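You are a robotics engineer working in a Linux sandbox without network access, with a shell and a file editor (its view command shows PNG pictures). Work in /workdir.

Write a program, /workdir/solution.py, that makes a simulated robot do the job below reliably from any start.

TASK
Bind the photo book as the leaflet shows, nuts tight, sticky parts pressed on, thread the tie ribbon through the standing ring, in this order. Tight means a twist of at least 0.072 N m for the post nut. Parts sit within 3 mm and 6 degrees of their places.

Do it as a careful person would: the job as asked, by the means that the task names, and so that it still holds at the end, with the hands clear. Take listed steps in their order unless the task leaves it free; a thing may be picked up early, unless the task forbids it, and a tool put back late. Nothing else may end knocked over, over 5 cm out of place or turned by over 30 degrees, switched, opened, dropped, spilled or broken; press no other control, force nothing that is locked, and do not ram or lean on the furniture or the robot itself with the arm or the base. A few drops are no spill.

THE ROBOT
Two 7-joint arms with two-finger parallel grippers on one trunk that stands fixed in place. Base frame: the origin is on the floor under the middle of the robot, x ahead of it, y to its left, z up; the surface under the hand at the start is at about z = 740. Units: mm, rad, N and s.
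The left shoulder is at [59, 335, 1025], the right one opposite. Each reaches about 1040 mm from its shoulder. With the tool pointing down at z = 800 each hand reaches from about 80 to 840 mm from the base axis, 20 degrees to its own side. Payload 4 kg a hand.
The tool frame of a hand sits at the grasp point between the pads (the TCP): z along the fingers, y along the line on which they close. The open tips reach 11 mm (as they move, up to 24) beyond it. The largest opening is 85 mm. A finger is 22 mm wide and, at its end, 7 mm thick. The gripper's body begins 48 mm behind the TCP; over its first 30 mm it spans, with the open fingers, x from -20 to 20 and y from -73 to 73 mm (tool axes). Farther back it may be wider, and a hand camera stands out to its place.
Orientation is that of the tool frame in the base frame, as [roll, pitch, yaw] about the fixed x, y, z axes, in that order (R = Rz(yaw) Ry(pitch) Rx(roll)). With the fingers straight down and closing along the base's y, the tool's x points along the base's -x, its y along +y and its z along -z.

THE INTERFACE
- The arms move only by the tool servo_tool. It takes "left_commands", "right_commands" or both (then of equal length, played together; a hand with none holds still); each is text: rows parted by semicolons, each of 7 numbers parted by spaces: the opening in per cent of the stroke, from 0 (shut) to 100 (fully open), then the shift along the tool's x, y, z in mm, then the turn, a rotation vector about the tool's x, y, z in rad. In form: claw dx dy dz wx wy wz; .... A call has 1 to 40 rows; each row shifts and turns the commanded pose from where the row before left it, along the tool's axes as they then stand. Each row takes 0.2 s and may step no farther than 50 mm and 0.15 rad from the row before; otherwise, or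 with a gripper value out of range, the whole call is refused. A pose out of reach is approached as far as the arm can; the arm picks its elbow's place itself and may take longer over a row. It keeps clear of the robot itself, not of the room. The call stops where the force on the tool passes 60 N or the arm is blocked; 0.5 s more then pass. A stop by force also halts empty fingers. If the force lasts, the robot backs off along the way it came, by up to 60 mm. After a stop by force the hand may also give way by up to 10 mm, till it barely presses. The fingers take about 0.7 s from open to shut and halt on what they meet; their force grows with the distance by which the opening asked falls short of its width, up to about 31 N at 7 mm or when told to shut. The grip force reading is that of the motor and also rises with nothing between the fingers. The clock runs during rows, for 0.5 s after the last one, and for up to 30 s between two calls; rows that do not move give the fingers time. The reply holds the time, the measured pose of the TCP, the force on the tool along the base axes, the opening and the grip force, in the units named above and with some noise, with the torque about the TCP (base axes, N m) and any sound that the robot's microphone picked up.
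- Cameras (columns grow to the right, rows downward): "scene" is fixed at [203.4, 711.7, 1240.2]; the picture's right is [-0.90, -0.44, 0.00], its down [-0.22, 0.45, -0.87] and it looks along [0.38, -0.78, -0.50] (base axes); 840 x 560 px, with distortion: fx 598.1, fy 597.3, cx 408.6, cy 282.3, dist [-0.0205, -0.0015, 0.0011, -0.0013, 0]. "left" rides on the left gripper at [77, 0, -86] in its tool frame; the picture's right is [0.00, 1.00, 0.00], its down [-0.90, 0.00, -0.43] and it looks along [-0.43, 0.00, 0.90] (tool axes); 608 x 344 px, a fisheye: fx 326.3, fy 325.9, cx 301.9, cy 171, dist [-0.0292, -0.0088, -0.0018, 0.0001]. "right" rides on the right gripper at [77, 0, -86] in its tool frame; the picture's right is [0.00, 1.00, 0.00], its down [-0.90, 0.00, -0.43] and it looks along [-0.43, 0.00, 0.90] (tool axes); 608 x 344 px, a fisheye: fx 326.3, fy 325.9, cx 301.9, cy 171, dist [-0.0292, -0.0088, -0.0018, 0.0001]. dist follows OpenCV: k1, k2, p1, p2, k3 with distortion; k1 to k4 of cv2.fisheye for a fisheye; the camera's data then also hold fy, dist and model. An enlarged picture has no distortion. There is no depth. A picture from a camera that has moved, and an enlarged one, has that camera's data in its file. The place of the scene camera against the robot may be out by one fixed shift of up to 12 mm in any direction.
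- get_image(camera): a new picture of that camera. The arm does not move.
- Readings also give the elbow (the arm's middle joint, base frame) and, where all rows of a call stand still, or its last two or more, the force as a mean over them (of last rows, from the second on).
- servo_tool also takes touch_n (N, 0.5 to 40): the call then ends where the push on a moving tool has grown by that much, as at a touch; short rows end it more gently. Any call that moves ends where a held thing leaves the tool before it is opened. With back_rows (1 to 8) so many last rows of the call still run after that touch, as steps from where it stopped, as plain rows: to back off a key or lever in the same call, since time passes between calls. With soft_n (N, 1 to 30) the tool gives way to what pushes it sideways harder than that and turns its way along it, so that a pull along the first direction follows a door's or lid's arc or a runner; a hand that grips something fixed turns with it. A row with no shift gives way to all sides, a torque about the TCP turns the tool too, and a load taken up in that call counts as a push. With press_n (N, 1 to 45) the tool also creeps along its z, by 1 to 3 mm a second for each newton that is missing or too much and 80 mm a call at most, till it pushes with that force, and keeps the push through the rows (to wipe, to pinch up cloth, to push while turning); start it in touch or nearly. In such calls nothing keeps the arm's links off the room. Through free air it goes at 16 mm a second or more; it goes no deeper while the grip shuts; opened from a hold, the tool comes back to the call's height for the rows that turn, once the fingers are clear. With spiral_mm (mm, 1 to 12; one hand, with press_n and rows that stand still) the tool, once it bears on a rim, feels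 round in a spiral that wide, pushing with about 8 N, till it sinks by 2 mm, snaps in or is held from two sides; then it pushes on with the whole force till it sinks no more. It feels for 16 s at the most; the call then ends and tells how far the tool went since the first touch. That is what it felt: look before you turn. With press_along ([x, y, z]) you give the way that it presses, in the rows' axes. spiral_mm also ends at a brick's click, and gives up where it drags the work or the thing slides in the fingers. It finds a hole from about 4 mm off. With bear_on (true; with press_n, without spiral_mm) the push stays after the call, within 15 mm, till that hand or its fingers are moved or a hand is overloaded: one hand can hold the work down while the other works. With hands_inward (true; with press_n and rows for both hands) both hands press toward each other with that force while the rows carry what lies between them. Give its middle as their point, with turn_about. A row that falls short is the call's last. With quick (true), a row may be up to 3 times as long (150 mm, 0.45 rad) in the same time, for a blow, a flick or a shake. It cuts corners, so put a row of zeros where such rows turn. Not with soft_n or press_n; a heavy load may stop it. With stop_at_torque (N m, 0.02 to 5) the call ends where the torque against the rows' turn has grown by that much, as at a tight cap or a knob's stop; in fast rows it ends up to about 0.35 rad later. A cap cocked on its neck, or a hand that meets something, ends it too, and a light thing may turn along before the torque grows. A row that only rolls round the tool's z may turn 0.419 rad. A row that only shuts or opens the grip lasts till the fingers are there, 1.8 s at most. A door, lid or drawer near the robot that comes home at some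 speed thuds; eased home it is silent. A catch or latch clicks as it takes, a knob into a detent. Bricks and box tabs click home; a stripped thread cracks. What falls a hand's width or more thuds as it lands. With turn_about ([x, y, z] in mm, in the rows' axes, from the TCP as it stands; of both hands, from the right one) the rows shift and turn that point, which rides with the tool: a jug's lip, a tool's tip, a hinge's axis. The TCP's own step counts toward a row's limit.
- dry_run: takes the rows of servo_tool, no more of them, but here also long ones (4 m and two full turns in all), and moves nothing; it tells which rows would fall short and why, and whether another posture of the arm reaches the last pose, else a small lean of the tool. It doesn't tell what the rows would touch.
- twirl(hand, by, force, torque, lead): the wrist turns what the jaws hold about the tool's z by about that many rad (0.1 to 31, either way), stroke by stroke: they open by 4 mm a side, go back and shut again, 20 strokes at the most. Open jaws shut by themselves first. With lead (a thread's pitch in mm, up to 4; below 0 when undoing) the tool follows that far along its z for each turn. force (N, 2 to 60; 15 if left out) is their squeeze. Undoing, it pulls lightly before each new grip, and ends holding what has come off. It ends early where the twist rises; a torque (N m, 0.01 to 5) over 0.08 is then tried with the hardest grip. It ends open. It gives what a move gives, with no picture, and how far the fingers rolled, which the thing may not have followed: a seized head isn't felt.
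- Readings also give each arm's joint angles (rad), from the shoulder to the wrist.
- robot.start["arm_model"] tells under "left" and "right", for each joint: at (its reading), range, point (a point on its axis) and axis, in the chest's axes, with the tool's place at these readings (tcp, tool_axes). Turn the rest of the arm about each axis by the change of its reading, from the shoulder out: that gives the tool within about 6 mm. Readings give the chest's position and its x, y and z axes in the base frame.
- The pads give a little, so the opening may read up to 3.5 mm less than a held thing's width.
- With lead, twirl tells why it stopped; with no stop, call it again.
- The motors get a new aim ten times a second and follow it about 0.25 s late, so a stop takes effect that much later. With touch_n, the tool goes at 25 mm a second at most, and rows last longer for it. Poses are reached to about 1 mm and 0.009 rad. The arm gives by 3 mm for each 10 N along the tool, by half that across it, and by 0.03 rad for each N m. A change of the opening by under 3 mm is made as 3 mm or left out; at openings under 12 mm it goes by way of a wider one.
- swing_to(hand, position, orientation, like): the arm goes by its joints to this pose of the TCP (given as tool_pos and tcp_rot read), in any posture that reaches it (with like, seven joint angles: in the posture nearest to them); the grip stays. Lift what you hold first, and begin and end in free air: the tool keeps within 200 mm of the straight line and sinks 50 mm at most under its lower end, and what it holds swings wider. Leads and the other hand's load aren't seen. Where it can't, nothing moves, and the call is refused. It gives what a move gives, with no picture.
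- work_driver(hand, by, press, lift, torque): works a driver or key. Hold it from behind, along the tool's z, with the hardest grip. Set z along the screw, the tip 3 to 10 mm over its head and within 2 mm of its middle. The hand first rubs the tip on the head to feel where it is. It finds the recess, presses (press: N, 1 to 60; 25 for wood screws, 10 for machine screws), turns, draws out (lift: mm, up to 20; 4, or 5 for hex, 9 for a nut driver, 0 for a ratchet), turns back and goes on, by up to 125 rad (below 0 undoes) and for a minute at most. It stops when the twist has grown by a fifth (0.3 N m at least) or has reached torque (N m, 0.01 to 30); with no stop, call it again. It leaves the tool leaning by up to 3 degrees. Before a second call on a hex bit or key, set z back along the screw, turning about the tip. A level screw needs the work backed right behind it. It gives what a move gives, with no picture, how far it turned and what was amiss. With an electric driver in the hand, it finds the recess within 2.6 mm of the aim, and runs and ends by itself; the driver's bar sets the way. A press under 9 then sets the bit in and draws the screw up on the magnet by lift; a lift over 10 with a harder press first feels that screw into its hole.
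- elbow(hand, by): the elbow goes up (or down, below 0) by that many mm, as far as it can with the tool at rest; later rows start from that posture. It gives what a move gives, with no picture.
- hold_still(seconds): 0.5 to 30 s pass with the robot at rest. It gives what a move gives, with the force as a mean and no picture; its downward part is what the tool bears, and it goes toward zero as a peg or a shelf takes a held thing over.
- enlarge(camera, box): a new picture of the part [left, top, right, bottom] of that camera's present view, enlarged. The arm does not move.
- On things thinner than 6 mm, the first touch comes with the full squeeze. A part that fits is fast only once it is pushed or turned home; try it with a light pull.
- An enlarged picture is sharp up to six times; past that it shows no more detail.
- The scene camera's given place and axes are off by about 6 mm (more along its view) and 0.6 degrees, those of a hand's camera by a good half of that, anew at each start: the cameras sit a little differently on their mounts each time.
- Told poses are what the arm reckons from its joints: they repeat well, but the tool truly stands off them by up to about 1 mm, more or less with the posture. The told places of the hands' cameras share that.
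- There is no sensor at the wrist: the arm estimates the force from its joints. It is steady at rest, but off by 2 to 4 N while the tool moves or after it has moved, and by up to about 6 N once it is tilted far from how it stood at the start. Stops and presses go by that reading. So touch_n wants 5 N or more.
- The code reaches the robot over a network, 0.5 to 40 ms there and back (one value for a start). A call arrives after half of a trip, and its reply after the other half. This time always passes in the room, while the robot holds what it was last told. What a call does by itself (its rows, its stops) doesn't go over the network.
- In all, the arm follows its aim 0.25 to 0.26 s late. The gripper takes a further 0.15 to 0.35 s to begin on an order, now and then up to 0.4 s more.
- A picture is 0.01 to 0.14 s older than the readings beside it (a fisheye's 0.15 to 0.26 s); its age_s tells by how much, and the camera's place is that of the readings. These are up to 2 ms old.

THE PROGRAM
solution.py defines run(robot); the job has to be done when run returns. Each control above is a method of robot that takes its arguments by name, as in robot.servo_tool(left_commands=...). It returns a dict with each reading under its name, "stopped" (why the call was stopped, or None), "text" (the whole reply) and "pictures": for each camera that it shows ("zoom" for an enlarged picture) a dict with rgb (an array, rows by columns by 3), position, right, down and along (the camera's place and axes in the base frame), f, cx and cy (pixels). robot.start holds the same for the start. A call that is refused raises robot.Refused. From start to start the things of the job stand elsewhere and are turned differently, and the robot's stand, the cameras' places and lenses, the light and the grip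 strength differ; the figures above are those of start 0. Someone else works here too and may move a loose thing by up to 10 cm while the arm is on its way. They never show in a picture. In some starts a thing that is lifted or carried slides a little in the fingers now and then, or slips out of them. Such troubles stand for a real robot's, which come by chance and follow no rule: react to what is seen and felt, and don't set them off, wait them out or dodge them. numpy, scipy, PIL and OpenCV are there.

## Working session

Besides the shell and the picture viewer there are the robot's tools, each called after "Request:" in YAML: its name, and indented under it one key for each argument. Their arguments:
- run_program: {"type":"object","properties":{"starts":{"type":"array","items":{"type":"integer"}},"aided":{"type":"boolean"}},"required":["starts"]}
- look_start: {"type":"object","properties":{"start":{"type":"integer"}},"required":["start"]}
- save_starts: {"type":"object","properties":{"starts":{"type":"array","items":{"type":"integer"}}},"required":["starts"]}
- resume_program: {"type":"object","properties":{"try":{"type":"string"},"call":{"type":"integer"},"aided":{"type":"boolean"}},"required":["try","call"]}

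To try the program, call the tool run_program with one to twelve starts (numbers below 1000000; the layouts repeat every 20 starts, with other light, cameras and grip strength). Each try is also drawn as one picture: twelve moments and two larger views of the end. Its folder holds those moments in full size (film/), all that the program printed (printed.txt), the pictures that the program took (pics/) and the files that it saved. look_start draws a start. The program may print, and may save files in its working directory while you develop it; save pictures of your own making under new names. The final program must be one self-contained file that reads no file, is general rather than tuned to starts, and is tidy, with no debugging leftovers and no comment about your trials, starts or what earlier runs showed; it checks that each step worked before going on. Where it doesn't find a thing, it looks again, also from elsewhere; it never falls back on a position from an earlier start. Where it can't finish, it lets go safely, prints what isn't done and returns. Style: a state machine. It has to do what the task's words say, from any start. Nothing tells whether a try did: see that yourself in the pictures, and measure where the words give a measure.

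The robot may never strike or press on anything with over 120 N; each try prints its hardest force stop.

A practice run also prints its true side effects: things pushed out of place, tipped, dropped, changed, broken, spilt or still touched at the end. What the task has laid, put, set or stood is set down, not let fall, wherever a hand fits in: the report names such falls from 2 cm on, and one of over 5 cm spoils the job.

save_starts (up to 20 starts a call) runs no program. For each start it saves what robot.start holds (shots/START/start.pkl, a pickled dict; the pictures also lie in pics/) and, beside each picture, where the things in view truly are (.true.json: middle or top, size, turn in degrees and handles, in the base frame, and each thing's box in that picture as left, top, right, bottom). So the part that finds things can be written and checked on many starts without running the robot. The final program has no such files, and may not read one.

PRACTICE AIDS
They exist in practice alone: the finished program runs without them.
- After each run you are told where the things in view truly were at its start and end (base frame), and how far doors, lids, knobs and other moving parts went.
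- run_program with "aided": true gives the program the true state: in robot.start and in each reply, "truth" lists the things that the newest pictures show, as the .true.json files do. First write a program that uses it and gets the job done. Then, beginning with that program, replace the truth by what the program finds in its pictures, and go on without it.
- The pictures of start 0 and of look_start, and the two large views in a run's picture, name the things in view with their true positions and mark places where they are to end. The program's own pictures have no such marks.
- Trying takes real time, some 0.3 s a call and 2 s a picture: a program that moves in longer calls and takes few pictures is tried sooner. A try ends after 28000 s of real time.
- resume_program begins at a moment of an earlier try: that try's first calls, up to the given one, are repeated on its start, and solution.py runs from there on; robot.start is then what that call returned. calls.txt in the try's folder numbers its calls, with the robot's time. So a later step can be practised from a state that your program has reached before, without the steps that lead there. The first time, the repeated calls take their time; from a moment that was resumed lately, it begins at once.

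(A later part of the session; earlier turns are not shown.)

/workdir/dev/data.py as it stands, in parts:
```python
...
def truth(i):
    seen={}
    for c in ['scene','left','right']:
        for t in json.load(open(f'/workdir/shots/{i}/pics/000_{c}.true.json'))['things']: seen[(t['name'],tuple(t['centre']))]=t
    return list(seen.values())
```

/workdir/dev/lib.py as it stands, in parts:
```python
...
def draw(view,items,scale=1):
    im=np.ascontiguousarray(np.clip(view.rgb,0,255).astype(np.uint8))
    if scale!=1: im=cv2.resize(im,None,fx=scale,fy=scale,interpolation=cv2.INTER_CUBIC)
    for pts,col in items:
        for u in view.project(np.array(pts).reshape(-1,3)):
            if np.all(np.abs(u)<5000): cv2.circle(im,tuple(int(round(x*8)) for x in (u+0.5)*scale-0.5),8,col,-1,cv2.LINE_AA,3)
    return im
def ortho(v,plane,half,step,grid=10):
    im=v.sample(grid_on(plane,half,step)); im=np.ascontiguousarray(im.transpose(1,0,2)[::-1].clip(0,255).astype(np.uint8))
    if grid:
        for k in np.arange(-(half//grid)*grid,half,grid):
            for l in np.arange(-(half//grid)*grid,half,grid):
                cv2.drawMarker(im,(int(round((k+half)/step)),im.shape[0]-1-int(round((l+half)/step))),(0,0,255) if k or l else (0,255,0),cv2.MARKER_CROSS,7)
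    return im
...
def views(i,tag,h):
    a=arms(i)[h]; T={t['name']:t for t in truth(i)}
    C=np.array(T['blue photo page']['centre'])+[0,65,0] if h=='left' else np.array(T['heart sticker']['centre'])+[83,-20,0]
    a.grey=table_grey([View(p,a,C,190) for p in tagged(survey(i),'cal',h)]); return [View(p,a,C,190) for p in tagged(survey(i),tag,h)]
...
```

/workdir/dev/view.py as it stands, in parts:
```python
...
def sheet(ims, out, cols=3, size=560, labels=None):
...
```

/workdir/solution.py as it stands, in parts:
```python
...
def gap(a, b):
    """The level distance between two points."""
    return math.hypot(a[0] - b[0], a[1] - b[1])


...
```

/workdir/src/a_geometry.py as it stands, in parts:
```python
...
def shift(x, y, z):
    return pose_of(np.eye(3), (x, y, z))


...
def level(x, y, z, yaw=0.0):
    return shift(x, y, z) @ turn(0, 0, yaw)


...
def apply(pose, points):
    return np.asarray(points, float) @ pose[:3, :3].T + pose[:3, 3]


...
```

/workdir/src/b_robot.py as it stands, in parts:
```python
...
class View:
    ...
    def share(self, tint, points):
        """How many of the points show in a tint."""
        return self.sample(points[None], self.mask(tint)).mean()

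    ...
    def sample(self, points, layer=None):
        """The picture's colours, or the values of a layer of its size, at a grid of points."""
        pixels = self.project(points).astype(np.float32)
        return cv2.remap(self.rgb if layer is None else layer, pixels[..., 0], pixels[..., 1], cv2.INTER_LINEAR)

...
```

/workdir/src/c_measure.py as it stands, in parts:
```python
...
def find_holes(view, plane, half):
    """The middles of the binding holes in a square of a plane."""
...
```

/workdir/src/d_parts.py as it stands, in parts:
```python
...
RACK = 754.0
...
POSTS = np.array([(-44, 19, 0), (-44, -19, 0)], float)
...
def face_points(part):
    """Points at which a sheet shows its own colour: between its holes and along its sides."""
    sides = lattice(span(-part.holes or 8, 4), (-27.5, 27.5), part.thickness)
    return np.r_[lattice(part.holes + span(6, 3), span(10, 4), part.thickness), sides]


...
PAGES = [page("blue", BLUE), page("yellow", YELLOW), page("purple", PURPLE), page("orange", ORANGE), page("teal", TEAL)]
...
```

View /workdir/start0/pics/000_scene.png

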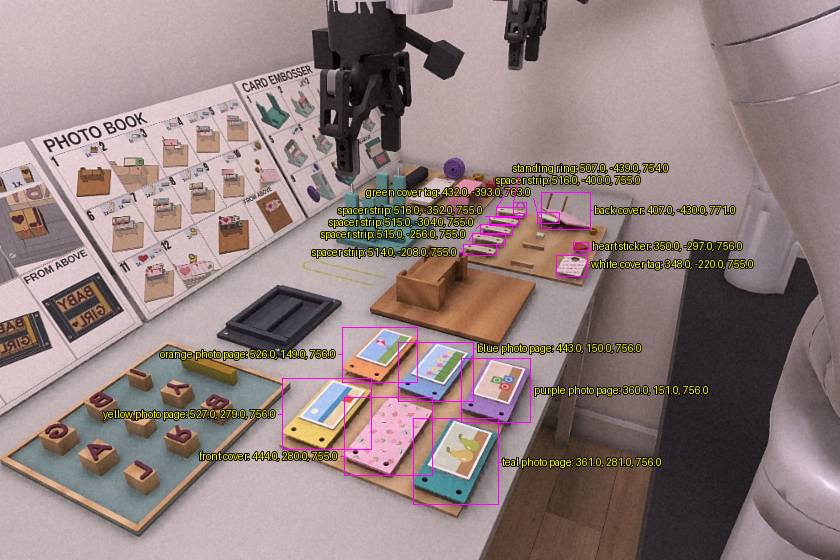

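```bash
cd /workdir; cat dev/data.py; cat > tmp/t1.py <<'E'
exec(open('/workdir/dev/lib.py').read())
for i in range(20):
    T=truth(i); H=[t for t in T if t['name']=='heart sticker']
    print(i, ' | '.join('%s %s %s %d'%(t['name'][:9],np.round(t['centre']).astype(int).tolist(),np.round(t['size']).astype(int).tolist(),t['yaw']) for t in T if t['name'] in('green cover tag','back cover','standing ring','white cover tag','heart sticker')))
E
python tmp/t1.py
```

```text
import glob,pickle,json
def survey(i):
    return pickle.load(open(f"/workdir/runs/{'005' if i<10 else '006'}_start{i}/log.pkl",'rb'))
def tagged(log,tag,cam=None): return [p for p in log if p['tag']==tag and (cam is None or p['cam']==cam)]
def truth(i):
    seen={}
    for c in ['scene','left','right']:
        for t in json.load(open(f'/workdir/shots/{i}/pics/000_{c}.true.json'))['things']: seen[(t['name'],tuple(t['centre']))]=t
    return list(seen.values())
0 green cov [432, -393, 763] [70, 40, 2] -88 | back cove [407, -430, 771] [108, 58, 38] 132 | white cov [348, -220, 755] [70, 40, 2] -89 | heart sti [350, -297, 756] [30, 26, 4] -89 | standing  [507, -439, 754] [22, 22, 20] 33
1 green cov [436, -399, 755] [70, 40, 2] -89 | back cove [389, -205, 774] [108, 58, 38] -174 | white cov [349, -229, 755] [70, 40, 2] -89 | heart sti [352, -306, 756] [30, 26, 4] -89 | standing  [468, -274, 759] [22, 22, 20] 125
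2 green cov [596, -372, 755] [70, 40, 2] -91 | back cove [599, -217, 773] [108, 58, 38] -91 | white cov [517, -199, 755] [70, 40, 2] -91 | heart sti [516, -276, 756] [30, 26, 4] -91 | standing  [537, -423, 753] [22, 22, 20] -179
3 green cov [502, -287, 755] [70, 40, 2] -90 | back cove [467, -115, 774] [108, 58, 38] -162 | white cov [419, -115, 755] [70, 40, 2] -90 | heart sti [420, -192, 756] [30, 26, 4] -90 | standing  [556, -341, 750] [22, 22, 20] -7
4 green cov [492, -407, 755] [70, 40, 2] -88 | back cove [442, -248, 774] [108, 58, 38] -63 | white cov [403, -238, 755] [70, 40, 2] -88 | heart sti [407, -315, 756] [30, 26, 4] -88 | standing  [582, -343, 756] [22, 22, 20] 171
5 green cov [552, -437, 755] [70, 40, 2] -90 | back cove [552, -282, 773] [108, 58, 38] -90 | white cov [469, -265, 755] [70, 40, 2] -90 | heart sti [470, -342, 756] [30, 26, 4] -90 | standing  [471, -311, 760] [22, 22, 20] 2
6 green cov [450, -381, 758] [70, 40, 2] -90 | back cove [485, -424, 770] [108, 58, 38] 116 | white cov [366, -209, 755] [70, 40, 2] -90 | heart sti [367, -286, 756] [30, 26, 4] -90 | standing  [371, -179, 766] [22, 22, 20] 105
7 green cov [497, -441, 755] [70, 40, 2] -91 | back cove [469, -268, 774] [108, 58, 38] 102 | white cov [416, -268, 755] [70, 40, 2] -91 | heart sti [416, -345, 756] [30, 26, 4] -91 | standing  [602, -277, 756] [22, 22, 20] -175
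8 green cov [602, -287, 755] [70, 40, 2] -90 | back cove [510, -116, 775] [108, 58, 38] 82 | heart sti [520, -192, 756] [30, 26, 4] -90 | standing  [546, -204, 756] [22, 22, 20] -109
9 green cov [484, -377, 760] [70, 40, 2] -89 | back cove [499, -426, 770] [108, 58, 38] 97 | white cov [396, -206, 755] [70, 40, 2] -89 | heart sti [399, -283, 756] [30, 26, 4] -89 | standing  [508, -189, 760] [22, 22, 20] 172
10 green cov [501, -287, 755] [70, 40, 2] -86 | back cove [447, -251, 770] [108, 58, 38] -114 | white cov [405, -122, 755] [70, 40, 2] -86 | heart sti [412, -199, 756] [30, 26, 4] -86 | standing  [545, -265, 756] [22, 22, 20] -66
11 green cov [552, -437, 755] [70, 40, 2] -90 | back cove [515, -275, 774] [108, 58, 38] -101 | white cov [469, -265, 755] [70, 40, 2] -90 | heart sti [470, -342, 756] [30, 26, 4] -90 | standing  [638, -440, 767] [22, 22, 20] -16
12 green cov [398, -376, 755] [70, 40, 2] -87 | back cove [391, -221, 773] [108, 58, 38] -87 | white cov [308, -208, 755] [70, 40, 2] -87 | heart sti [312, -285, 756] [30, 26, 4] -87 | standing  [350, -398, 756] [22, 22, 20] -14
13 green cov [452, -287, 755] [70, 40, 2] -90 | back cove [394, -121, 774] [108, 58, 38] 132 | white cov [369, -115, 755] [70, 40, 2] -90 | heart sti [370, -192, 756] [30, 26, 4] -90 | standing  [405, -306, 756] [22, 22, 20] 36
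14 green cov [398, -454, 755] [70, 40, 2] -90 | back cove [306, -280, 775] [108, 58, 38] -62 | white cov [315, -282, 755] [70, 40, 2] -90 | heart sti [316, -359, 756] [30, 26, 4] -90 | standing  [391, -271, 761] [22, 22, 20] -160
15 green cov [552, -337, 756] [70, 40, 2] -90 | back cove [523, -363, 772] [108, 58, 38] -134 | white cov [469, -165, 755] [70, 40, 2] -90 | heart sti [470, -242, 756] [30, 26, 4] -90 | standing  [642, -205, 767] [22, 22, 20] -144
16 green cov [486, -306, 755] [70, 40, 2] -87 | back cove [479, -151, 773] [108, 58, 38] -87 | white cov [395, -138, 755] [70, 40, 2] -87 | heart sti [400, -215, 756] [30, 26, 4] -87 | standing  [382, -129, 766] [22, 22, 20] 53
17 green cov [580, -326, 755] [70, 40, 2] -93 | back cove [589, -171, 773] [108, 58, 38] -93 | white cov [507, -150, 755] [70, 40, 2] -93 | heart sti [503, -227, 756] [30, 26, 4] -93 | standing  [661, -389, 750] [22, 22, 20] 171
18 green cov [552, -437, 755] [70, 40, 2] -90 | back cove [508, -254, 774] [108, 58, 38] 6 | white cov [469, -265, 755] [70, 40, 2] -90 | heart sti [470, -342, 756] [30, 26, 4] -90 | standing  [678, -346, 755] [22, 22, 20] 2
19 green cov [452, -387, 755] [70, 40, 2] -90 | back cove [423, -228, 774] [108, 58, 38] 69 | white cov [369, -215, 755] [70, 40, 2] -90 | heart sti [370, -292, 756] [30, 26, 4] -90 | standing  [336, -274, 755] [22, 22, 20] -56
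```

```bash
cd /workdir; cat > tmp/t2.py <<'E'
exec(open('/workdir/dev/lib.py').read())
ims=[];lab=[]
for i in range(20):
    v=views(i,'cal','right')[3]
    ims.append(ortho(v,level(*v.middle[:2],756,-math.pi/2)@shift(20,0,0),200,0.8,0)); lab.append(str(i))
sheet(ims[:10],'/workdir/tmp/a.png',4,500,lab[:10]); sheet(ims[10:],'/workdir/tmp/b.png',4,500,lab[10:])
E
python tmp/t2.py
```

```text
(no output)
```

View /workdir/tmp/a.png

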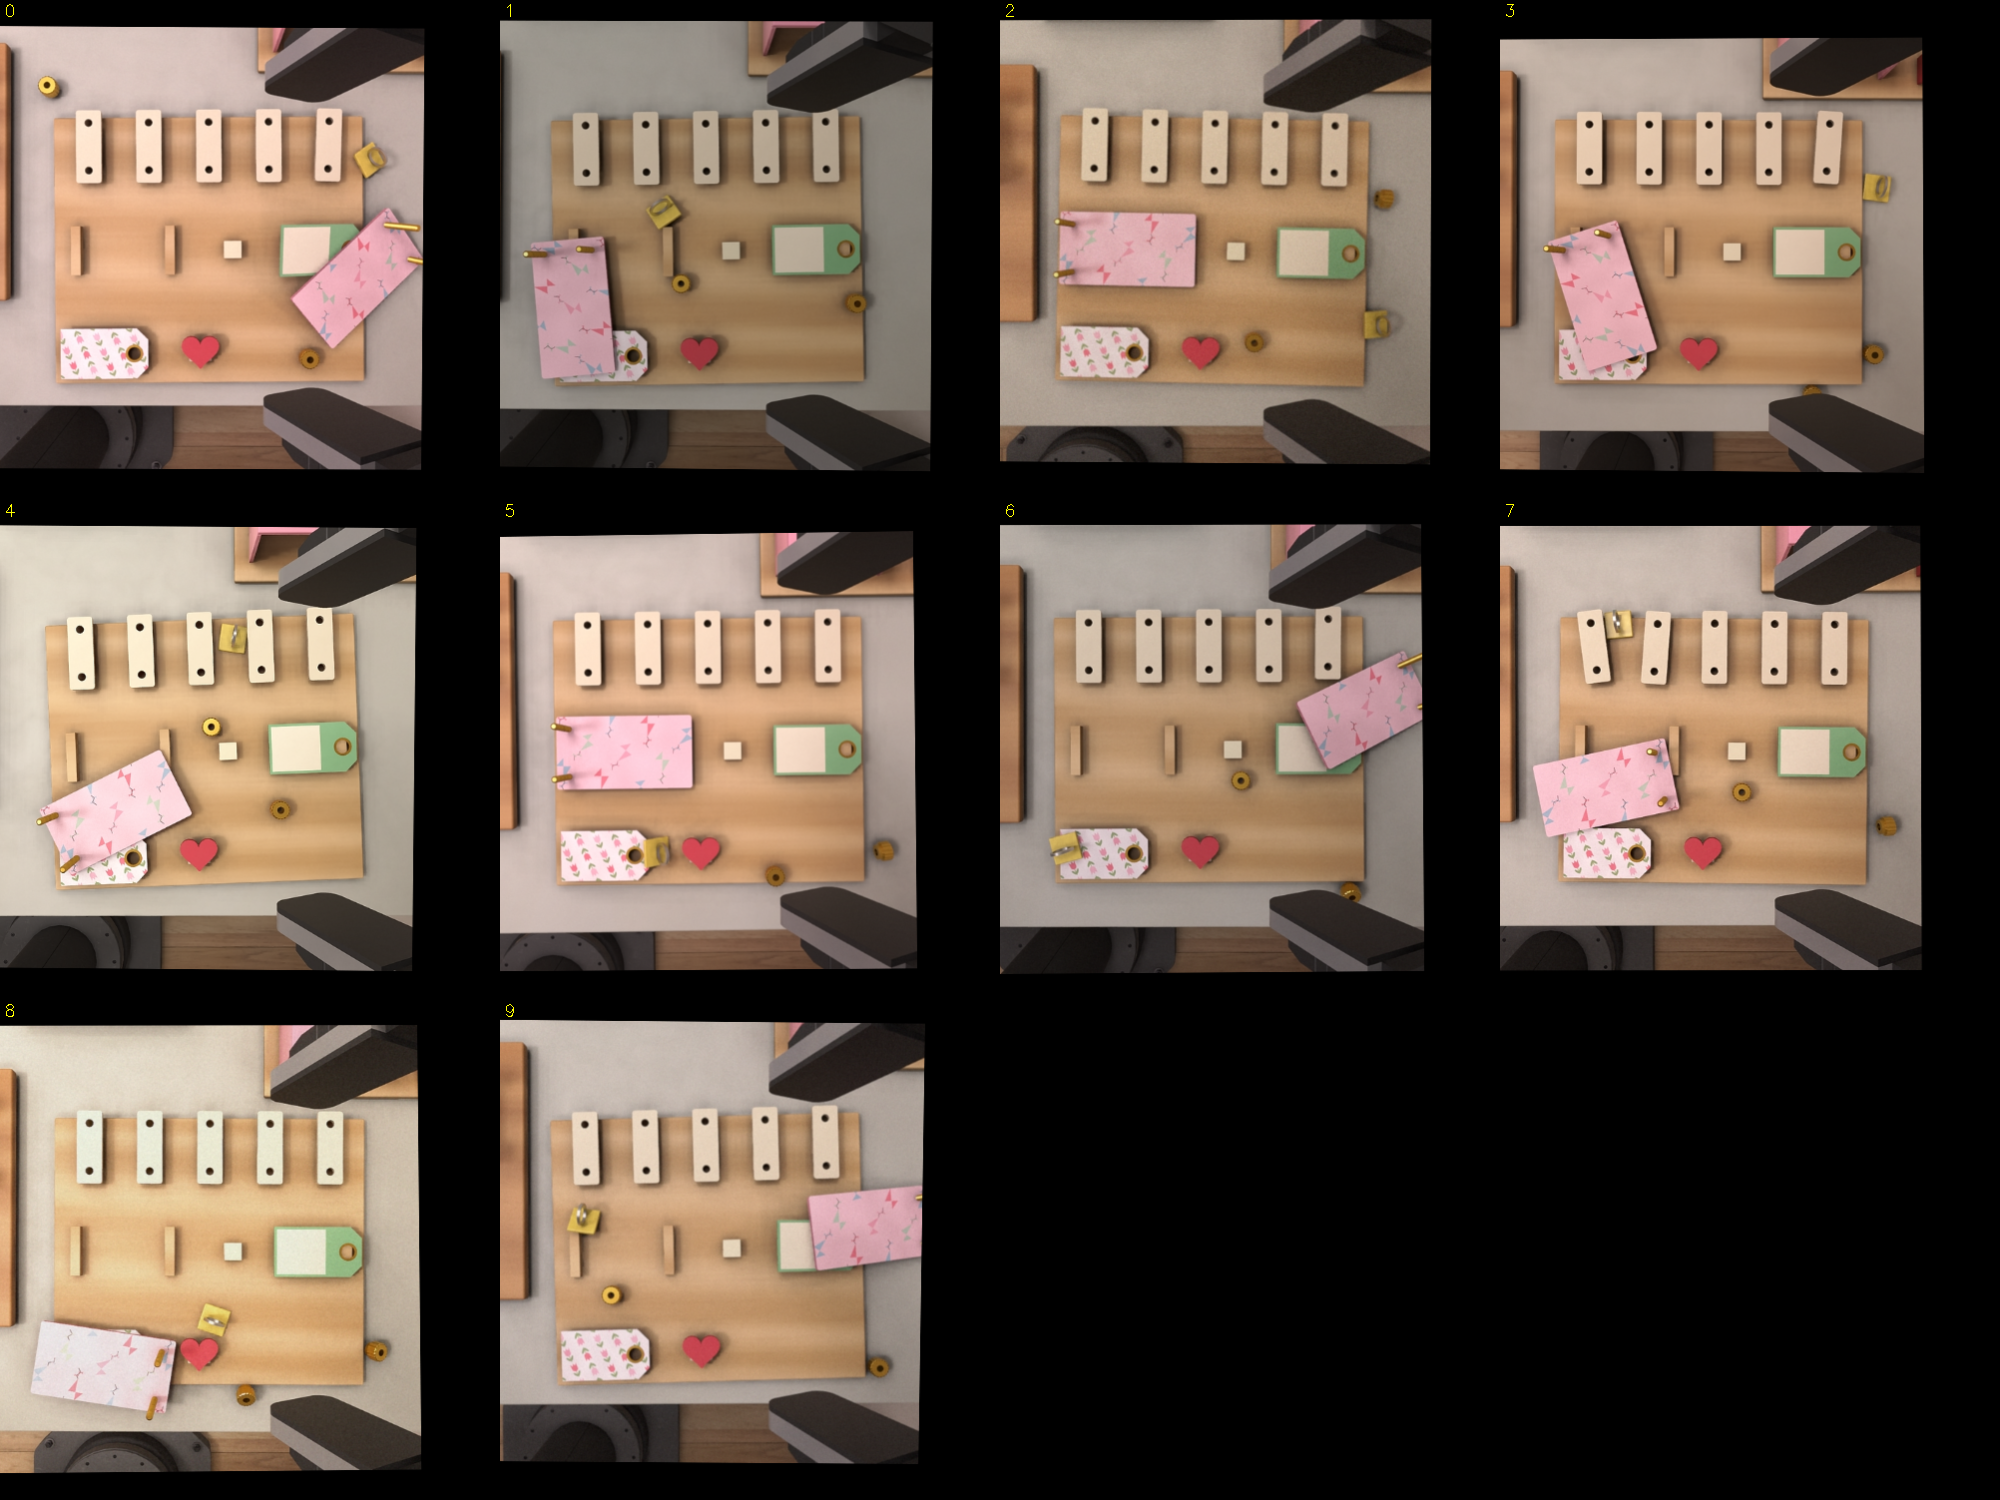

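View /workdir/tmp/b.png

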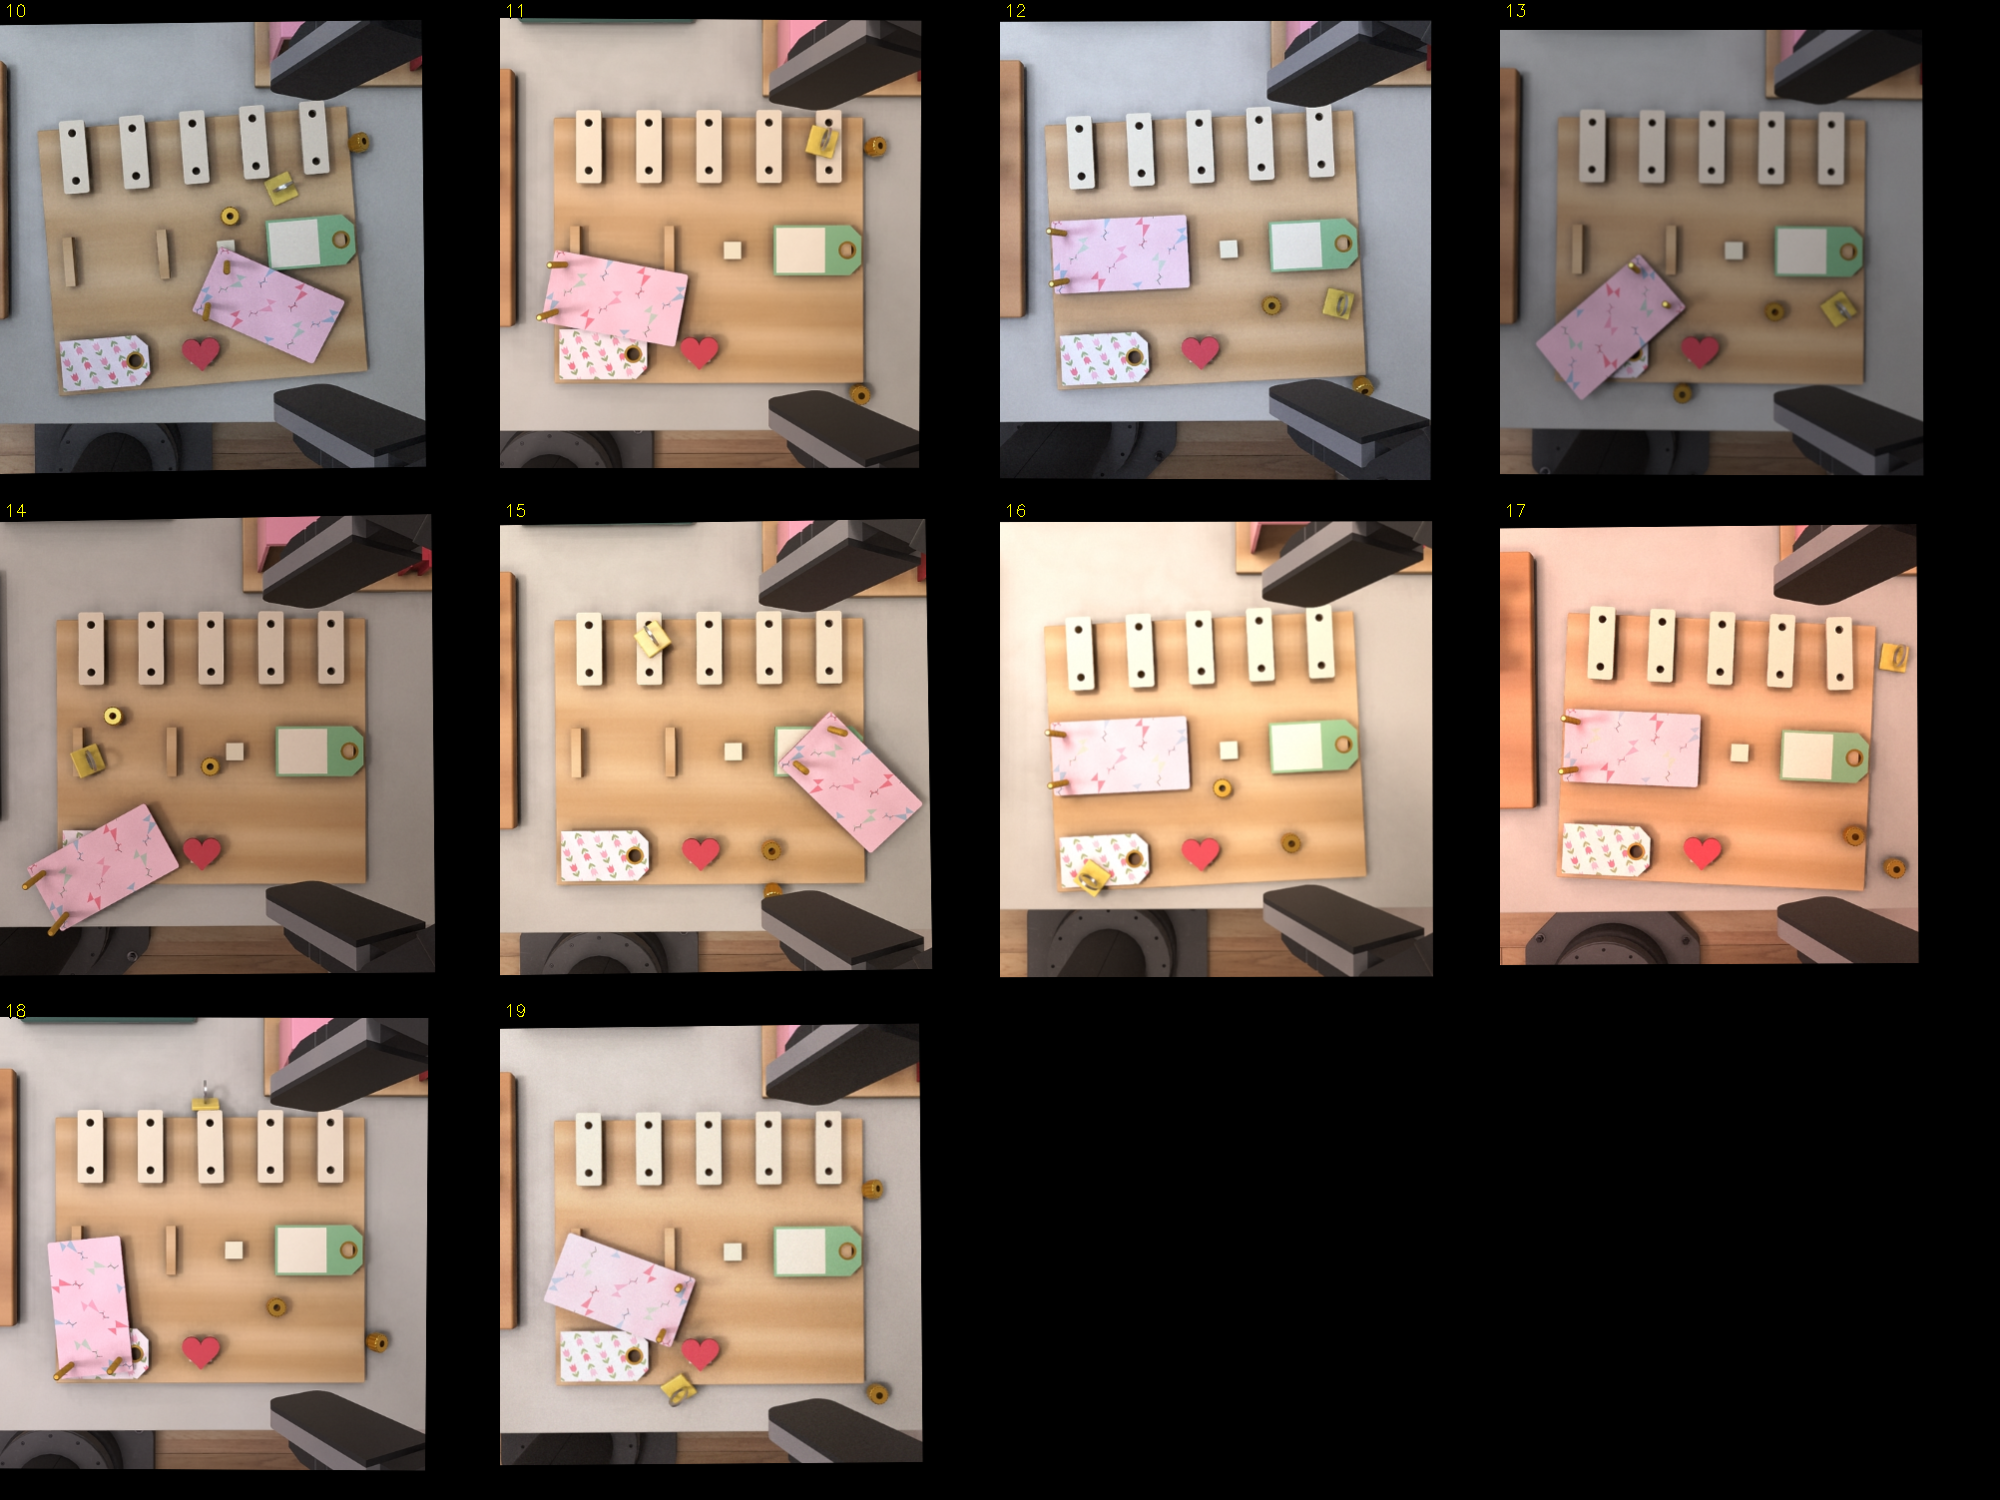

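```bash
cd /workdir; ls runs runs/023_start5; for r in 023 025; do echo "### $r"; f=$(ls runs/${r}_start5/*.py 2>/dev/null | head -1); [ -n "$f" ] && sed -n '/^def rest/,$p' $f; cat runs/${r}_start5/out.txt | cut -c1-220; done
```

```text
runs:
002_start3
003_start3
004_start0
004_start1
005_start0
005_start1
005_start2
005_start3
005_start4
005_start5
005_start6
005_start7
005_start8
005_start9
006_start10
006_start11
006_start12
006_start13
006_start14
006_start15
006_start16
006_start17
006_start18
006_start19
007_start1
008_start1
009_start1
010_start1
011_start5
012_start5
013_start5
014_start5
015_start5
016_start5
017_start5
018_start5
019_start5
020_start5
021_start5
022_start5
023_start5
024_start5
025_start5
026_start5
027_start5
028_start5
029_start5
030_start5
031_start5
032_start5
033_start5
034_start0

runs/023_start5:
calls.txt
film
film.png
log.pkl
out.txt
pics
printed.txt
solution.py
### 023
def rest(arm): arm.travel(level(430, arm.sign * 330, 930, arm.sign * 1.57) @ FINGERS_DOWN)
def nutz(R, book, k):
    post = apply(book, POSTS[k]); vs = []
    for yaw in (-90, -30):
        R.travel(R.viewpoint(post + 40 * UP, 170, math.radians(yaw), math.radians(55)), 900); R.wait(); vs.append(R.look(post + 38 * UP, 20))
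    p = clearest(vs, NUT_TOP_EDGES, variations(level(*post), z=np.arange(27, 40, 0.4)))
    p, s = fit_edges(vs, NUT_TOP_EDGES, p, leeway(2, 2, 3, 3, 3, 0), (1.2, 1.2, 1.2)); print("nut on post", show(inverse(level(*post)) @ p), s)
@dev
def run(robot):
    link, L, R = resumed(robot); R.opening = 85
    book = level(635.16, -94.27, 790.5, math.radians(-89.2))
    nut = level(450.16, -401.65, 746.2, -math.pi / 2)
    hold = take(R, nut, (0, 0, 2), 15, False, below=0, squeeze=7)
    hold = inhand(R, hold, NUT_TOP_EDGES, (0, 0, 10), 20)
    goal = book @ shift(-44, -19, 0) @ inverse(hold)
    R.travel(raised(goal, POST_TOP + 6) @ shift(20, 0, 0), 890); R.wait()
    v = R.look(apply(book, (-44, 0, 38)), 40); hold = inhand(R, hold, NUT_TOP_EDGES, (0, 0, 10), 20, v)
    book = posts(v, book, 29); flat = level(*place(book), heading(book))
    goal = flat @ shift(-44, -19, 0) @ inverse(hold)
    for h in (6, 4.5, 3, 1.5): R.go(raised(goal, POST_TOP + h), pace=10)
    R.go(raised(goal, POST_TOP - 6), pace=1, touch_n=5); R.wait(); state(R, "on post"); print(show(inverse(flat) @ R.pose @ hold))
    hold = inhand(R, hold, NUT_TOP_EDGES, (0, 0, 10), 20)
    g = flat @ shift(-44, -19, 0)
    for k in range(9):
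        r = link.call("twirl", hand="right", by=7.5 if k < 5 else 5, lead=0.8, torque=0.1); R.forget_aim(); t = r["text"].split("\n"); print([l for l in t if not l.startswith(("left", "chest", "right_joint", "right_elbow"))])
        v = R.look(apply(R.pose @ hold, (0, 0, 10)), 25)
        p = clearest([v], NUT_TOP_EDGES, variations(g, z=np.arange(27, 40, 0.4)))
        p, s = fit_edges([v], NUT_TOP_EDGES, p, leeway(0.01, 0.01, 3, 0, 0, 0), (1.2, 1.2, 1.2)); print("nut on post", show(inverse(g) @ p), s)
        if r["fingers rolled"] < (7.4 if k < 5 else 4.9): break
        R.opening = 23
        R.go(pinch(place(p) + 1.0 * UP, R.wound(R.pose), 15), pace=2)
    R.opening = R.width; R.go(raised(R.pose, 40), pace=10); R.opening = 85
    nutz(R, flat, 1); rest(R)
at grip right t 546.1 [ 451.  -401.3  772.7] F [-0.2, -0.9, -0.2] w 29.7 g 0.0 None
closed right t 549.0 [ 450.9 -401.3  772.5] F [-0.2, -0.9, -0.2] w 14.9 g 42.9 None
lifted right t 551.2 [ 450.8 -400.9  802.7] F [0.8, 0.1, 0.4] w 14.9 g 42.8 None
  in hand: share 0.90 [-0.35  0.6  -0.04] rpy [-0.11  0.16 -0.  ]
  in hand: share 1.00 [ 0.02 -0.   -0.11] rpy [0.   0.11 0.  ]
  posts 0.49 [635.35 -49.99 828.54] rpy [ -0.11   0.   -88.82]
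on post right t 563.2 [616.5 -49.8 851.9] F [-0.5, 1.6, 4.1] w 14.9 g 42.2 None
[-44.51 -18.81  34.9 ] rpy [0.12 0.16 0.02]
  in hand: share 0.94 [0.06 0.06 0.02] rpy [-0.01 -0.32  0.  ]
['time_s: 596.5', 'right_tool_pos: [615.5, -49.6, 851.2]', 'right_tcp_rot: [3.137, 0.009, 0.375]', 'right_force: [1.4, 0.3, 0.6]', 'right_mean force: [1.11, 0.28, 0.81]', 'right_torque: [-0.05, 0.48, -0.01]', 'right_grip
nut on post [ 0.    0.   34.42] rpy [-0.  0. -0.] 1.0
['time_s: 631.2', 'right_tool_pos: [616.1, -49.5, 849.9]', 'right_tcp_rot: [3.14, -0.007, -0.843]', 'right_force: [0.2, 1.4, -0.1]', 'right_mean force: [0.18, 1.39, -0.12]', 'right_torque: [-0.47, 0.1, 0.13]', 'right_gri
nut on post [-0.    0.   33.82] rpy [-0. -0.  0.] 0.875
['time_s: 666.0', 'right_tool_pos: [617.5, -50.0, 849.2]', 'right_tcp_rot: [3.14, -0.002, -2.065]', 'right_force: [0.1, 1.6, 0.5]', 'right_mean force: [0.03, 1.67, 0.47]', 'right_torque: [-0.41, -0.07, -0.04]', 'right_gr
nut on post [ 0.    0.   33.63] rpy [-0.  0. -0.] 0.2916666666666667
['time_s: 709.0', 'right_tool_pos: [616.3, -50.6, 848.9]', 'right_tcp_rot: [-3.129, -0.009, -0.138]', 'right_force: [0.0, -0.9, 0.9]', 'right_mean force: [0.03, -0.72, 0.68]', 'right_torque: [-0.13, -0.07, 0.01]', 'right
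nut on post [ 0.  -0.  31.6] rpy [-0.  0. -0.] 1.0
['time_s: 743.7', 'right_tool_pos: [616.2, -50.8, 846.1]', 'right_tcp_rot: [3.138, -0.005, -1.349]', 'right_force: [0.5, 0.8, 1.1]', 'right_mean force: [0.71, 0.71, 1.18]', 'right_torque: [-0.35, 0.08, -0.02]', 'right_gr
nut on post [ 0.   -0.   29.77] rpy [0. 0. 0.] 0.9375
['time_s: 775.3', 'right_tool_pos: [616.2, -51.3, 844.7]', 'right_tcp_rot: [3.141, -0.007, -0.056]', 'right_force: [0.7, 1.8, -0.8]', 'right_mean force: [0.82, 1.76, -0.71]', 'right_torque: [-0.41, 0.1, -0.03]', 'right_g
nut on post [ 0.   -0.   30.08] rpy [0. 0. 0.] 0.3125
['time_s: 797.1', 'right_tool_pos: [615.3, -51.0, 845.9]', 'right_tcp_rot: [-3.133, 0.007, -1.906]', 'right_force: [0.7, 0.3, 0.4]', 'right_mean force: [0.87, 0.28, 0.35]', 'right_torque: [-0.18, 0.14, 0.04]', 'right_gri
nut on post [ 0.    0.   28.79] rpy [-0.  0. -0.] 0.3958333333333333
['time_s: 827.8', 'right_tool_pos: [615.5, -50.6, 845.1]', 'right_tcp_rot: [-3.138, 0.005, -0.616]', 'right_force: [0.5, 0.8, 0.7]', 'right_mean force: [0.62, 0.96, 0.73]', 'right_torque: [-0.31, 0.01, -0.01]', 'right_gr
nut on post [ 0.   -0.   28.43] rpy [0. 0. 0.] 0.6875
   STOP twirl the twist at the wrist rose to the torque asked for [616.7, -51.2, 843.8] [-0.9, -1.1, 2.0] [0.661, 0.946, 0.461, 1.075, -0.403, 1.206, -2.253]
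['time_s: 843.5', 'right_tool_pos: [616.7, -51.2, 843.8]', 'right_tcp_rot: [3.136, 0.002, -2.026]', 'right_force: [-0.9, -1.1, 2.0]', 'right_mean force: [-1.01, -1.06, 1.87]', 'right_torque: [-0.07, -0.1, 0.11]', 'right_
nut on post [ 0.    0.   28.01] rpy [-0.  0. -0.] 0.5833333333333334
nut on post [ 0.53 -0.09 27.77] rpy [0.16 0.35 0.  ] 0.9895833333333334
### 025
def rest(arm): arm.travel(level(430, arm.sign * 330, 930, arm.sign * 1.57) @ FINGERS_DOWN)
def two(R, P, r, yaws=(-90, -20), sl=58):
    vs = []
    for yaw in yaws:
        R.travel(R.viewpoint(P, 170, math.radians(yaw), math.radians(sl))); R.wait(); vs.append(R.look(P, r))
    return vs
@dev
def run(robot):
    link, L, R = resumed(robot); R.opening = 85
    book = level(635.6, -94.3, 790, math.radians(-89.5))
    ring = np.array([[0.9987, -0.0086, 0.0507, 471.1384], [0.0343, 0.8469, -0.5307, -304.5279], [-0.0384, 0.5317, 0.846, 752.1066], [0.0, 0.0, 0.0, 1.0]])
    ring = pose_of(Rotation.from_matrix(ring[:3, :3]).as_matrix(), place(ring))
    grip = ring @ pinch((0, 0, 6), math.pi, 2.5); R.opening = 16
    R.travel(grip @ shift(0, 0, -35)); R.go(grip, pace=8); state(R, "at"); R.jaws(0); state(R, "shut"); R.look(place(ring), 25)
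    hold = inverse(grip) @ ring
    R.go(raised(R.pose, 30), pace=8); state(R, "lifted")
    park = book @ shift(40, -100, JIG_FLOOR)
    R.travel(raised(park, 15) @ inverse(hold)); R.wait(); hold = inhand(R, hold, ring_edges, (0, 0, 5), 25, free=leeway(2, .3, 2, .3, 8, .3))
    R.go(raised(park, 1) @ inverse(hold), pace=3); state(R, "park"); R.jaws(16); R.go(raised(R.pose, 30), pace=8); R.opening = 85
    v = over(R, apply(book, (0, 0, 28)), 70, -math.pi / 2)
    cover, s = fit_edges([v], COVER_EDGES, book @ shift(0, 0, 25.5), leeway(3, 3, 2, 1, 2, 3)); print("front", show(inverse(book) @ cover), s)
    R.opening = 72; g = book @ pinch((25, 0, 11), 0, 58); R.travel(raised(g, 35)); R.go(g, pace=8); R.jaws(54); state(R, "square"); R.jaws(72); R.go(raised(g, 35), pace=8)
    v = over(R, apply(book, (0, 0, 28)), 70, -math.pi / 2)
    cover, s = fit_edges([v], COVER_EDGES, book @ shift(0, 0, 25.5), leeway(3, 3, 2, 1, 2, 3)); print("front", show(inverse(book) @ cover), s)
    top = cover @ shift(0, 0, 3)
    g = level(470, -342, 754, -math.pi / 2); v = over(R, place(g), 30, -math.pi / 2)
    p, s = fit_edges([v], HEART_EDGES, g); print("heart", show(p), s)
    hold = take(R, p, (0, 0, 0.8), 26, False, below=0, squeeze=4); hold = inhand(R, hold, HEART_EDGES, (0, 0, 4), 25)
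    goal = top @ shift(-11, 0, 0) @ inverse(hold)
    R.travel(raised(goal, 15)); R.go(raised(goal, 5), pace=5); R.go(raised(goal, -3), pace=1, touch_n=5); state(R, "down"); print(show(inverse(top) @ R.pose @ hold)); R.jaws(36); R.go(raised(R.pose, 25), pace=8)
    press(R, apply(top, (-11, 2, 4)), -math.pi / 2, 22); R.opening = 85
    g = level(469, -265, 754, -math.pi / 2); v = over(R, place(g), 45, -math.pi / 2)
    p, s = fit_edges([v], TAG_EDGES, g); print("tag", show(p), s)
    hold = take(R, p, (22, 0, 0), 40, False, below=2, squeeze=4); hold = inhand(R, hold, TAG_EDGES, (0, 0, 0), 45)
    goal = top @ shift(45, 0, 0) @ inverse(hold)
    R.travel(raised(goal, 15)); R.go(raised(goal, 5), pace=5); R.go(raised(goal, 0.3), pace=1); state(R, "down"); R.jaws(48); R.go(raised(R.pose, 25), pace=8)
    v = over(R, apply(top, (30, 0, 0)), 60, -math.pi / 2); p, s = fit_edges([v], TAG_EDGES, top @ shift(45, 0, 0)); print("tag", show(inverse(top) @ p), s)
    press(R, apply(top, (32, 0, 1.5)), -math.pi / 2, 22); R.opening = 85
    vs = two(R, place(park), 25); p, s = fit_edges(vs, ring_edges, park, LYING, (3, 2, 1.2, 1.2)); print("ring", show(inverse(park) @ p), s)
    hold = take(R, p, (0, 0, 4), 2.5, False, below=0); hold = inhand(R, hold, ring_edges, (0, 0, 5), 25, free=leeway(2, .3, 2, .3, 8, .3))
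    goal = top @ shift(34, 0, 1.5) @ inverse(hold)
    R.travel(raised(goal, 15)); R.go(raised(goal, 5), pace=5); R.go(raised(goal, 1), pace=2); R.wait(10, press_n=22); R.forget_aim(); state(R, "pressed"); R.jaws(16); R.go(raised(R.pose, 30), pace=8); R.opening = 85
    vs = two(R, apply(top, (20, 0, 5)), 50)
    for n, e, g in (("ring", ring_edges, shift(34, 0, 1.5)), ("tag", TAG_EDGES, shift(45, 0, 0)), ("heart", HEART_EDGES, shift(-11, 0, 0))):
        p, s = fit_edges(vs, e, top @ g, ANY_WAY, (3, 2, 1.2, 1.2)); print(n, show(inverse(top) @ p), s)
        if n == "ring": print(p.round(5).tolist())
    rest(R)
    P = apply(book, (0, 130, -50)); L.travel(L.viewpoint(P, 220, 0, math.radians(65))); L.wait(); L.look(P, 100); rest(L)
at right t 865.8 [ 472.9 -319.5  778.4] F [0.1, 1.3, 1.6] w 15.8 g 0.1 None
shut right t 868.1 [ 473.  -321.   777.5] F [-0.7, -1.9, 0.6] w 2.0 g 36.7 None
lifted right t 869.6 [ 473.2 -321.8  806.8] F [-0.3, -0.9, -1.6] w 2.0 g 37.1 None
  in hand: share 0.29 [ 1.37  0.1  -3.09] rpy [ 0.   -2.47 -0.01]
park right t 883.5 [ 536.6 -135.   786.9] F [0.6, -0.4, -0.2] w 2.0 g 37.7 None
front [ 0.41 -1.16 26.06] rpy [ 0.01 -0.14 -0.84] 0.9337349397590361
square right t 909.8 [ 635.  -119.6  821.2] F [-1.6, -1.0, 1.6] w 58.4 g 23.2 None
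front [ 0.07 -1.02 26.07] rpy [ 0.02 -0.17 -0.42] 0.927710843373494
heart [ 469.78 -338.98  754.  ] rpy [ -0.     0.   -92.81] 0.17204301075268819
at grip right t 932.2 [ 469.6 -338.5  778.2] F [0.4, -0.2, 0.1] w 40.3 g 0.0 None
closed right t 934.5 [ 469.5 -338.5  778.3] F [0.3, -0.3, 0.1] w 25.7 g 17.4 None
lifted right t 936.7 [ 469.5 -338.6  808.5] F [0.8, 0.2, 0.7] w 25.7 g 16.9 None
  in hand: share 0.14 [-0.42 -0.74 -0.48] rpy [0.02 0.   0.  ]
down right t 946.2 [635.7 -83.9 842.7] F [-0.5, 0.5, 3.3] w 25.7 g 17.2 None
[-10.25   0.64  -1.12] rpy [-0.13 -0.23  0.21]
pressed right t 956.2 [638.8 -82.3 845.2] F [-5.9, -3.1, 22.0] w 0.0 g 33.6 None
tag [ 468.97 -264.65  754.  ] rpy [  0.    -0.   -89.48] 0.8661417322834646
at grip right t 971.4 [ 469.5 -286.5  774.8] F [-0.7, -0.7, 1.1] w 54.5 g 0.1 None
closed right t 973.7 [ 469.6 -286.4  775.1] F [0.2, 0.6, 0.6] w 39.9 g 23.4 None
lifted right t 976.2 [ 470.1 -285.8  805.4] F [0.9, -0.2, -0.4] w 39.9 g 23.7 None
  in hand: share 0.89 [ 0.06  0.23 -0.17] rpy [ 0.   -0.01 -0.09]
down right t 984.6 [ 635.4 -161.3  840.3] F [0.1, 0.3, 0.6] w 39.9 g 23.6 None
tag [45.45  0.53  0.  ] rpy [ 0.   -0.    0.13] 0.8976377952755905
pressed right t 1002.5 [ 636.9 -126.5  843.3] F [-3.2, -1.9, 21.5] w 0.0 g 33.0 None
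ring [-2.24  0.91 -0.  ] rpy [ 0.   -0.    0.69] 0.6222222222222222
at grip right t 1025.6 [ 536.5 -133.   780.1] F [0.3, -0.2, 1.2] w 15.8 g 0.0 None
closed right t 1027.6 [ 536.6 -133.1  780.1] F [0.2, 0.3, -0.7] w 2.0 g 37.7 None
lifted right t 1029.9 [ 537.1 -133.   810.4] F [-0.1, -0.2, 0.4] w 2.0 g 37.2 None
  in hand: share 0.24 [-1.61 -0.06 -2.84] rpy [ 0.    2.25 -0.  ]
pressed right t 1039.5 [ 635.8 -128.3  848. ] F [-4.0, -1.3, 21.9] w 2.0 g 37.0 None
ring [34.56  1.55  0.43] rpy [-5.53  0.18  0.58] 0.6916666666666667
[[0.01141, 0.99531, 0.09602, 636.17498], [-0.99993, 0.01137, 0.00102, -128.92856], [-7e-05, -0.09602, 0.99538, 819.61151], [0.0, 0.0, 0.0, 1.0]]
tag [45.17 -0.14 -2.32] rpy [-3.5  -3.77  1.53] 0.3155080213903743
heart [-14.95   1.36   0.86] rpy [ 1.18  8.8  10.11] 0.77
Traceback (most recent call last):
  File "solution.py", line 659, in run
    try: f(robot)
         ~^^^^^^^
  File "solution.py", line 782, in run
    P = apply(book, (0, 130, -50)); L.travel(L.viewpoint(P, 220, 0, math.radians(65))); L.wait(); L.look(P, 100); rest(L)
                                    ~~~~~~~~^^^^^^^^^^^^^^^^^^^^^^^^^^^^^^^^^^^^^^^^^^
  File "solution.py", line 323, in travel
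    self.move(above, target)
    ~~~~~~~~~^^^^^^^^^^^^^^^
  File "solution.py", line 309, in move
    raise Trouble(f"the {self.side} arm does not reach its goal")
<run_path>.Trouble: the left arm does not reach its goal
```

```bash
cd /workdir; sed -i '/print("   brass"/d' src/d_parts.py; cat > tmp/t3.py <<'E'
exec(open('/workdir/dev/lib.py').read())
ims=[];lab=[]
for i in (7,13,16,17,6,18):
    v=views(i,'cal','left')[3]
    holes=find_holes(v, level(*v.middle[:2], RACK + 2), v.radius)
    ims.append(draw(v,[(holes,(0,255,0))])); lab.append(str(i))
    T=truth(i)
    for p in PAGES:
        t=[t for t in T if t['name'].startswith(p.name.split()[0]+' photo')][0]
        pose=level(*t['centre'][:2],RACK,math.radians(t['yaw'])); pts=apply(pose,face_points(p))
        c=v.sample(pts[None],v.tints)[0]-(*v.arm.grey,0)
        print(i,p.name,round(float(v.share(p.tint,pts)),2),np.percentile(c[:,0],[20,50,80]),np.percentile(c[:,1],[20,50,80]),[min([gap(h,q) for h in holes]).__round__(1) for q in apply(pose,POSTS)])
sheet(ims,'/workdir/tmp/a.png',3,600,lab)
E
python tmp/t3.py
```

```text
7 blue page 1.0 [-0.24 -0.23 -0.22] [0.24 0.25 0.25] [0.5, 0.5]
7 yellow page 0.86 [0.07 0.08 0.1 ] [-0.59 -0.58 -0.56] [37.5, 1.0]
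7 purple page 1.0 [0.17 0.2  0.2 ] [0.36 0.4  0.4 ] [0.8, 0.7]
7 orange page 1.0 [0.34 0.35 0.37] [-0.42 -0.4  -0.39] [0.6, 0.5]
7 teal page 0.99 [-0.67 -0.65 -0.45] [0.04 0.04 0.05] [1.0, 1.1]
13 blue page 0.91 [-0.27 -0.26 -0.12] [0.18 0.26 0.28] [0.9, 1.0]
13 yellow page 0.69 [0.11 0.11 0.11] [-0.62 -0.61 -0.15] [39.4, 1.4]
13 purple page 0.72 [0.16 0.19 0.2 ] [0.19 0.36 0.41] [1.7, 1.8]
13 orange page 0.69 [0.24 0.38 0.4 ] [-0.41 -0.39 -0.21] [1.2, 1.1]
13 teal page 0.96 [-0.68 -0.62 -0.48] [0.01 0.04 0.05] [1.0, 1.1]
16 blue page 0.95 [-0.22 -0.22 -0.12] [0.17 0.24 0.24] [1.7, 1.8]
16 yellow page 0.86 [-0.05 -0.03  0.02] [-0.42 -0.41 -0.4 ] [37.2, 1.7]
16 purple page 0.99 [0.15 0.18 0.19] [0.31 0.37 0.38] [2.0, 2.1]
16 orange page 0.56 [0.18 0.19 0.28] [-0.33 -0.3  -0.28] [1.7, 1.9]
16 teal page 0.88 [-0.64 -0.62 -0.39] [0.04 0.04 0.05] [1.8, 2.0]
17 blue page 0.82 [-0.25 -0.25 -0.09] [0.14 0.25 0.26] [1.7, 1.4]
17 yellow page 0.72 [0.01 0.03 0.11] [-0.57 -0.54 -0.21] [39.1, 1.9]
17 purple page 0.99 [0.18 0.19 0.19] [0.33 0.39 0.4 ] [1.5, 1.2]
17 orange page 0.73 [0.26 0.34 0.37] [-0.39 -0.38 -0.26] [1.3, 1.0]
17 teal page 1.0 [-0.66 -0.63 -0.59] [0.04 0.04 0.05] [1.9, 1.6]
6 blue page 0.99 [-0.25 -0.25 -0.23] [0.24 0.25 0.26] [0.4, 0.5]
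6 yellow page 0.98 [0.08 0.09 0.1 ] [-0.61 -0.6  -0.53] [1.7, 1.5]
6 purple page 1.0 [0.19 0.2  0.2 ] [0.39 0.41 0.41] [0.6, 1.3]
6 orange page 1.0 [0.36 0.36 0.37] [-0.42 -0.41 -0.38] [1.1, 0.6]
6 teal page 0.72 [-0.66 -0.57 -0.22] [-0.02  0.05  0.05] [2.4, 35.7]
18 blue page 0.95 [-0.25 -0.24 -0.16] [0.18 0.25 0.26] [0.7, 0.8]
18 yellow page 1.0 [-0.08 -0.06  0.02] [-0.58 -0.55 -0.52] [0.2, 0.4]
18 purple page 1.0 [0.19 0.19 0.19] [0.36 0.39 0.4 ] [0.4, 0.7]
18 orange page 0.73 [0.2  0.26 0.38] [-0.41 -0.4  -0.25] [0.9, 1.1]
18 teal page 0.87 [-0.66 -0.64 -0.53] [0.04 0.05 0.05] [1.0, 38.8]
```

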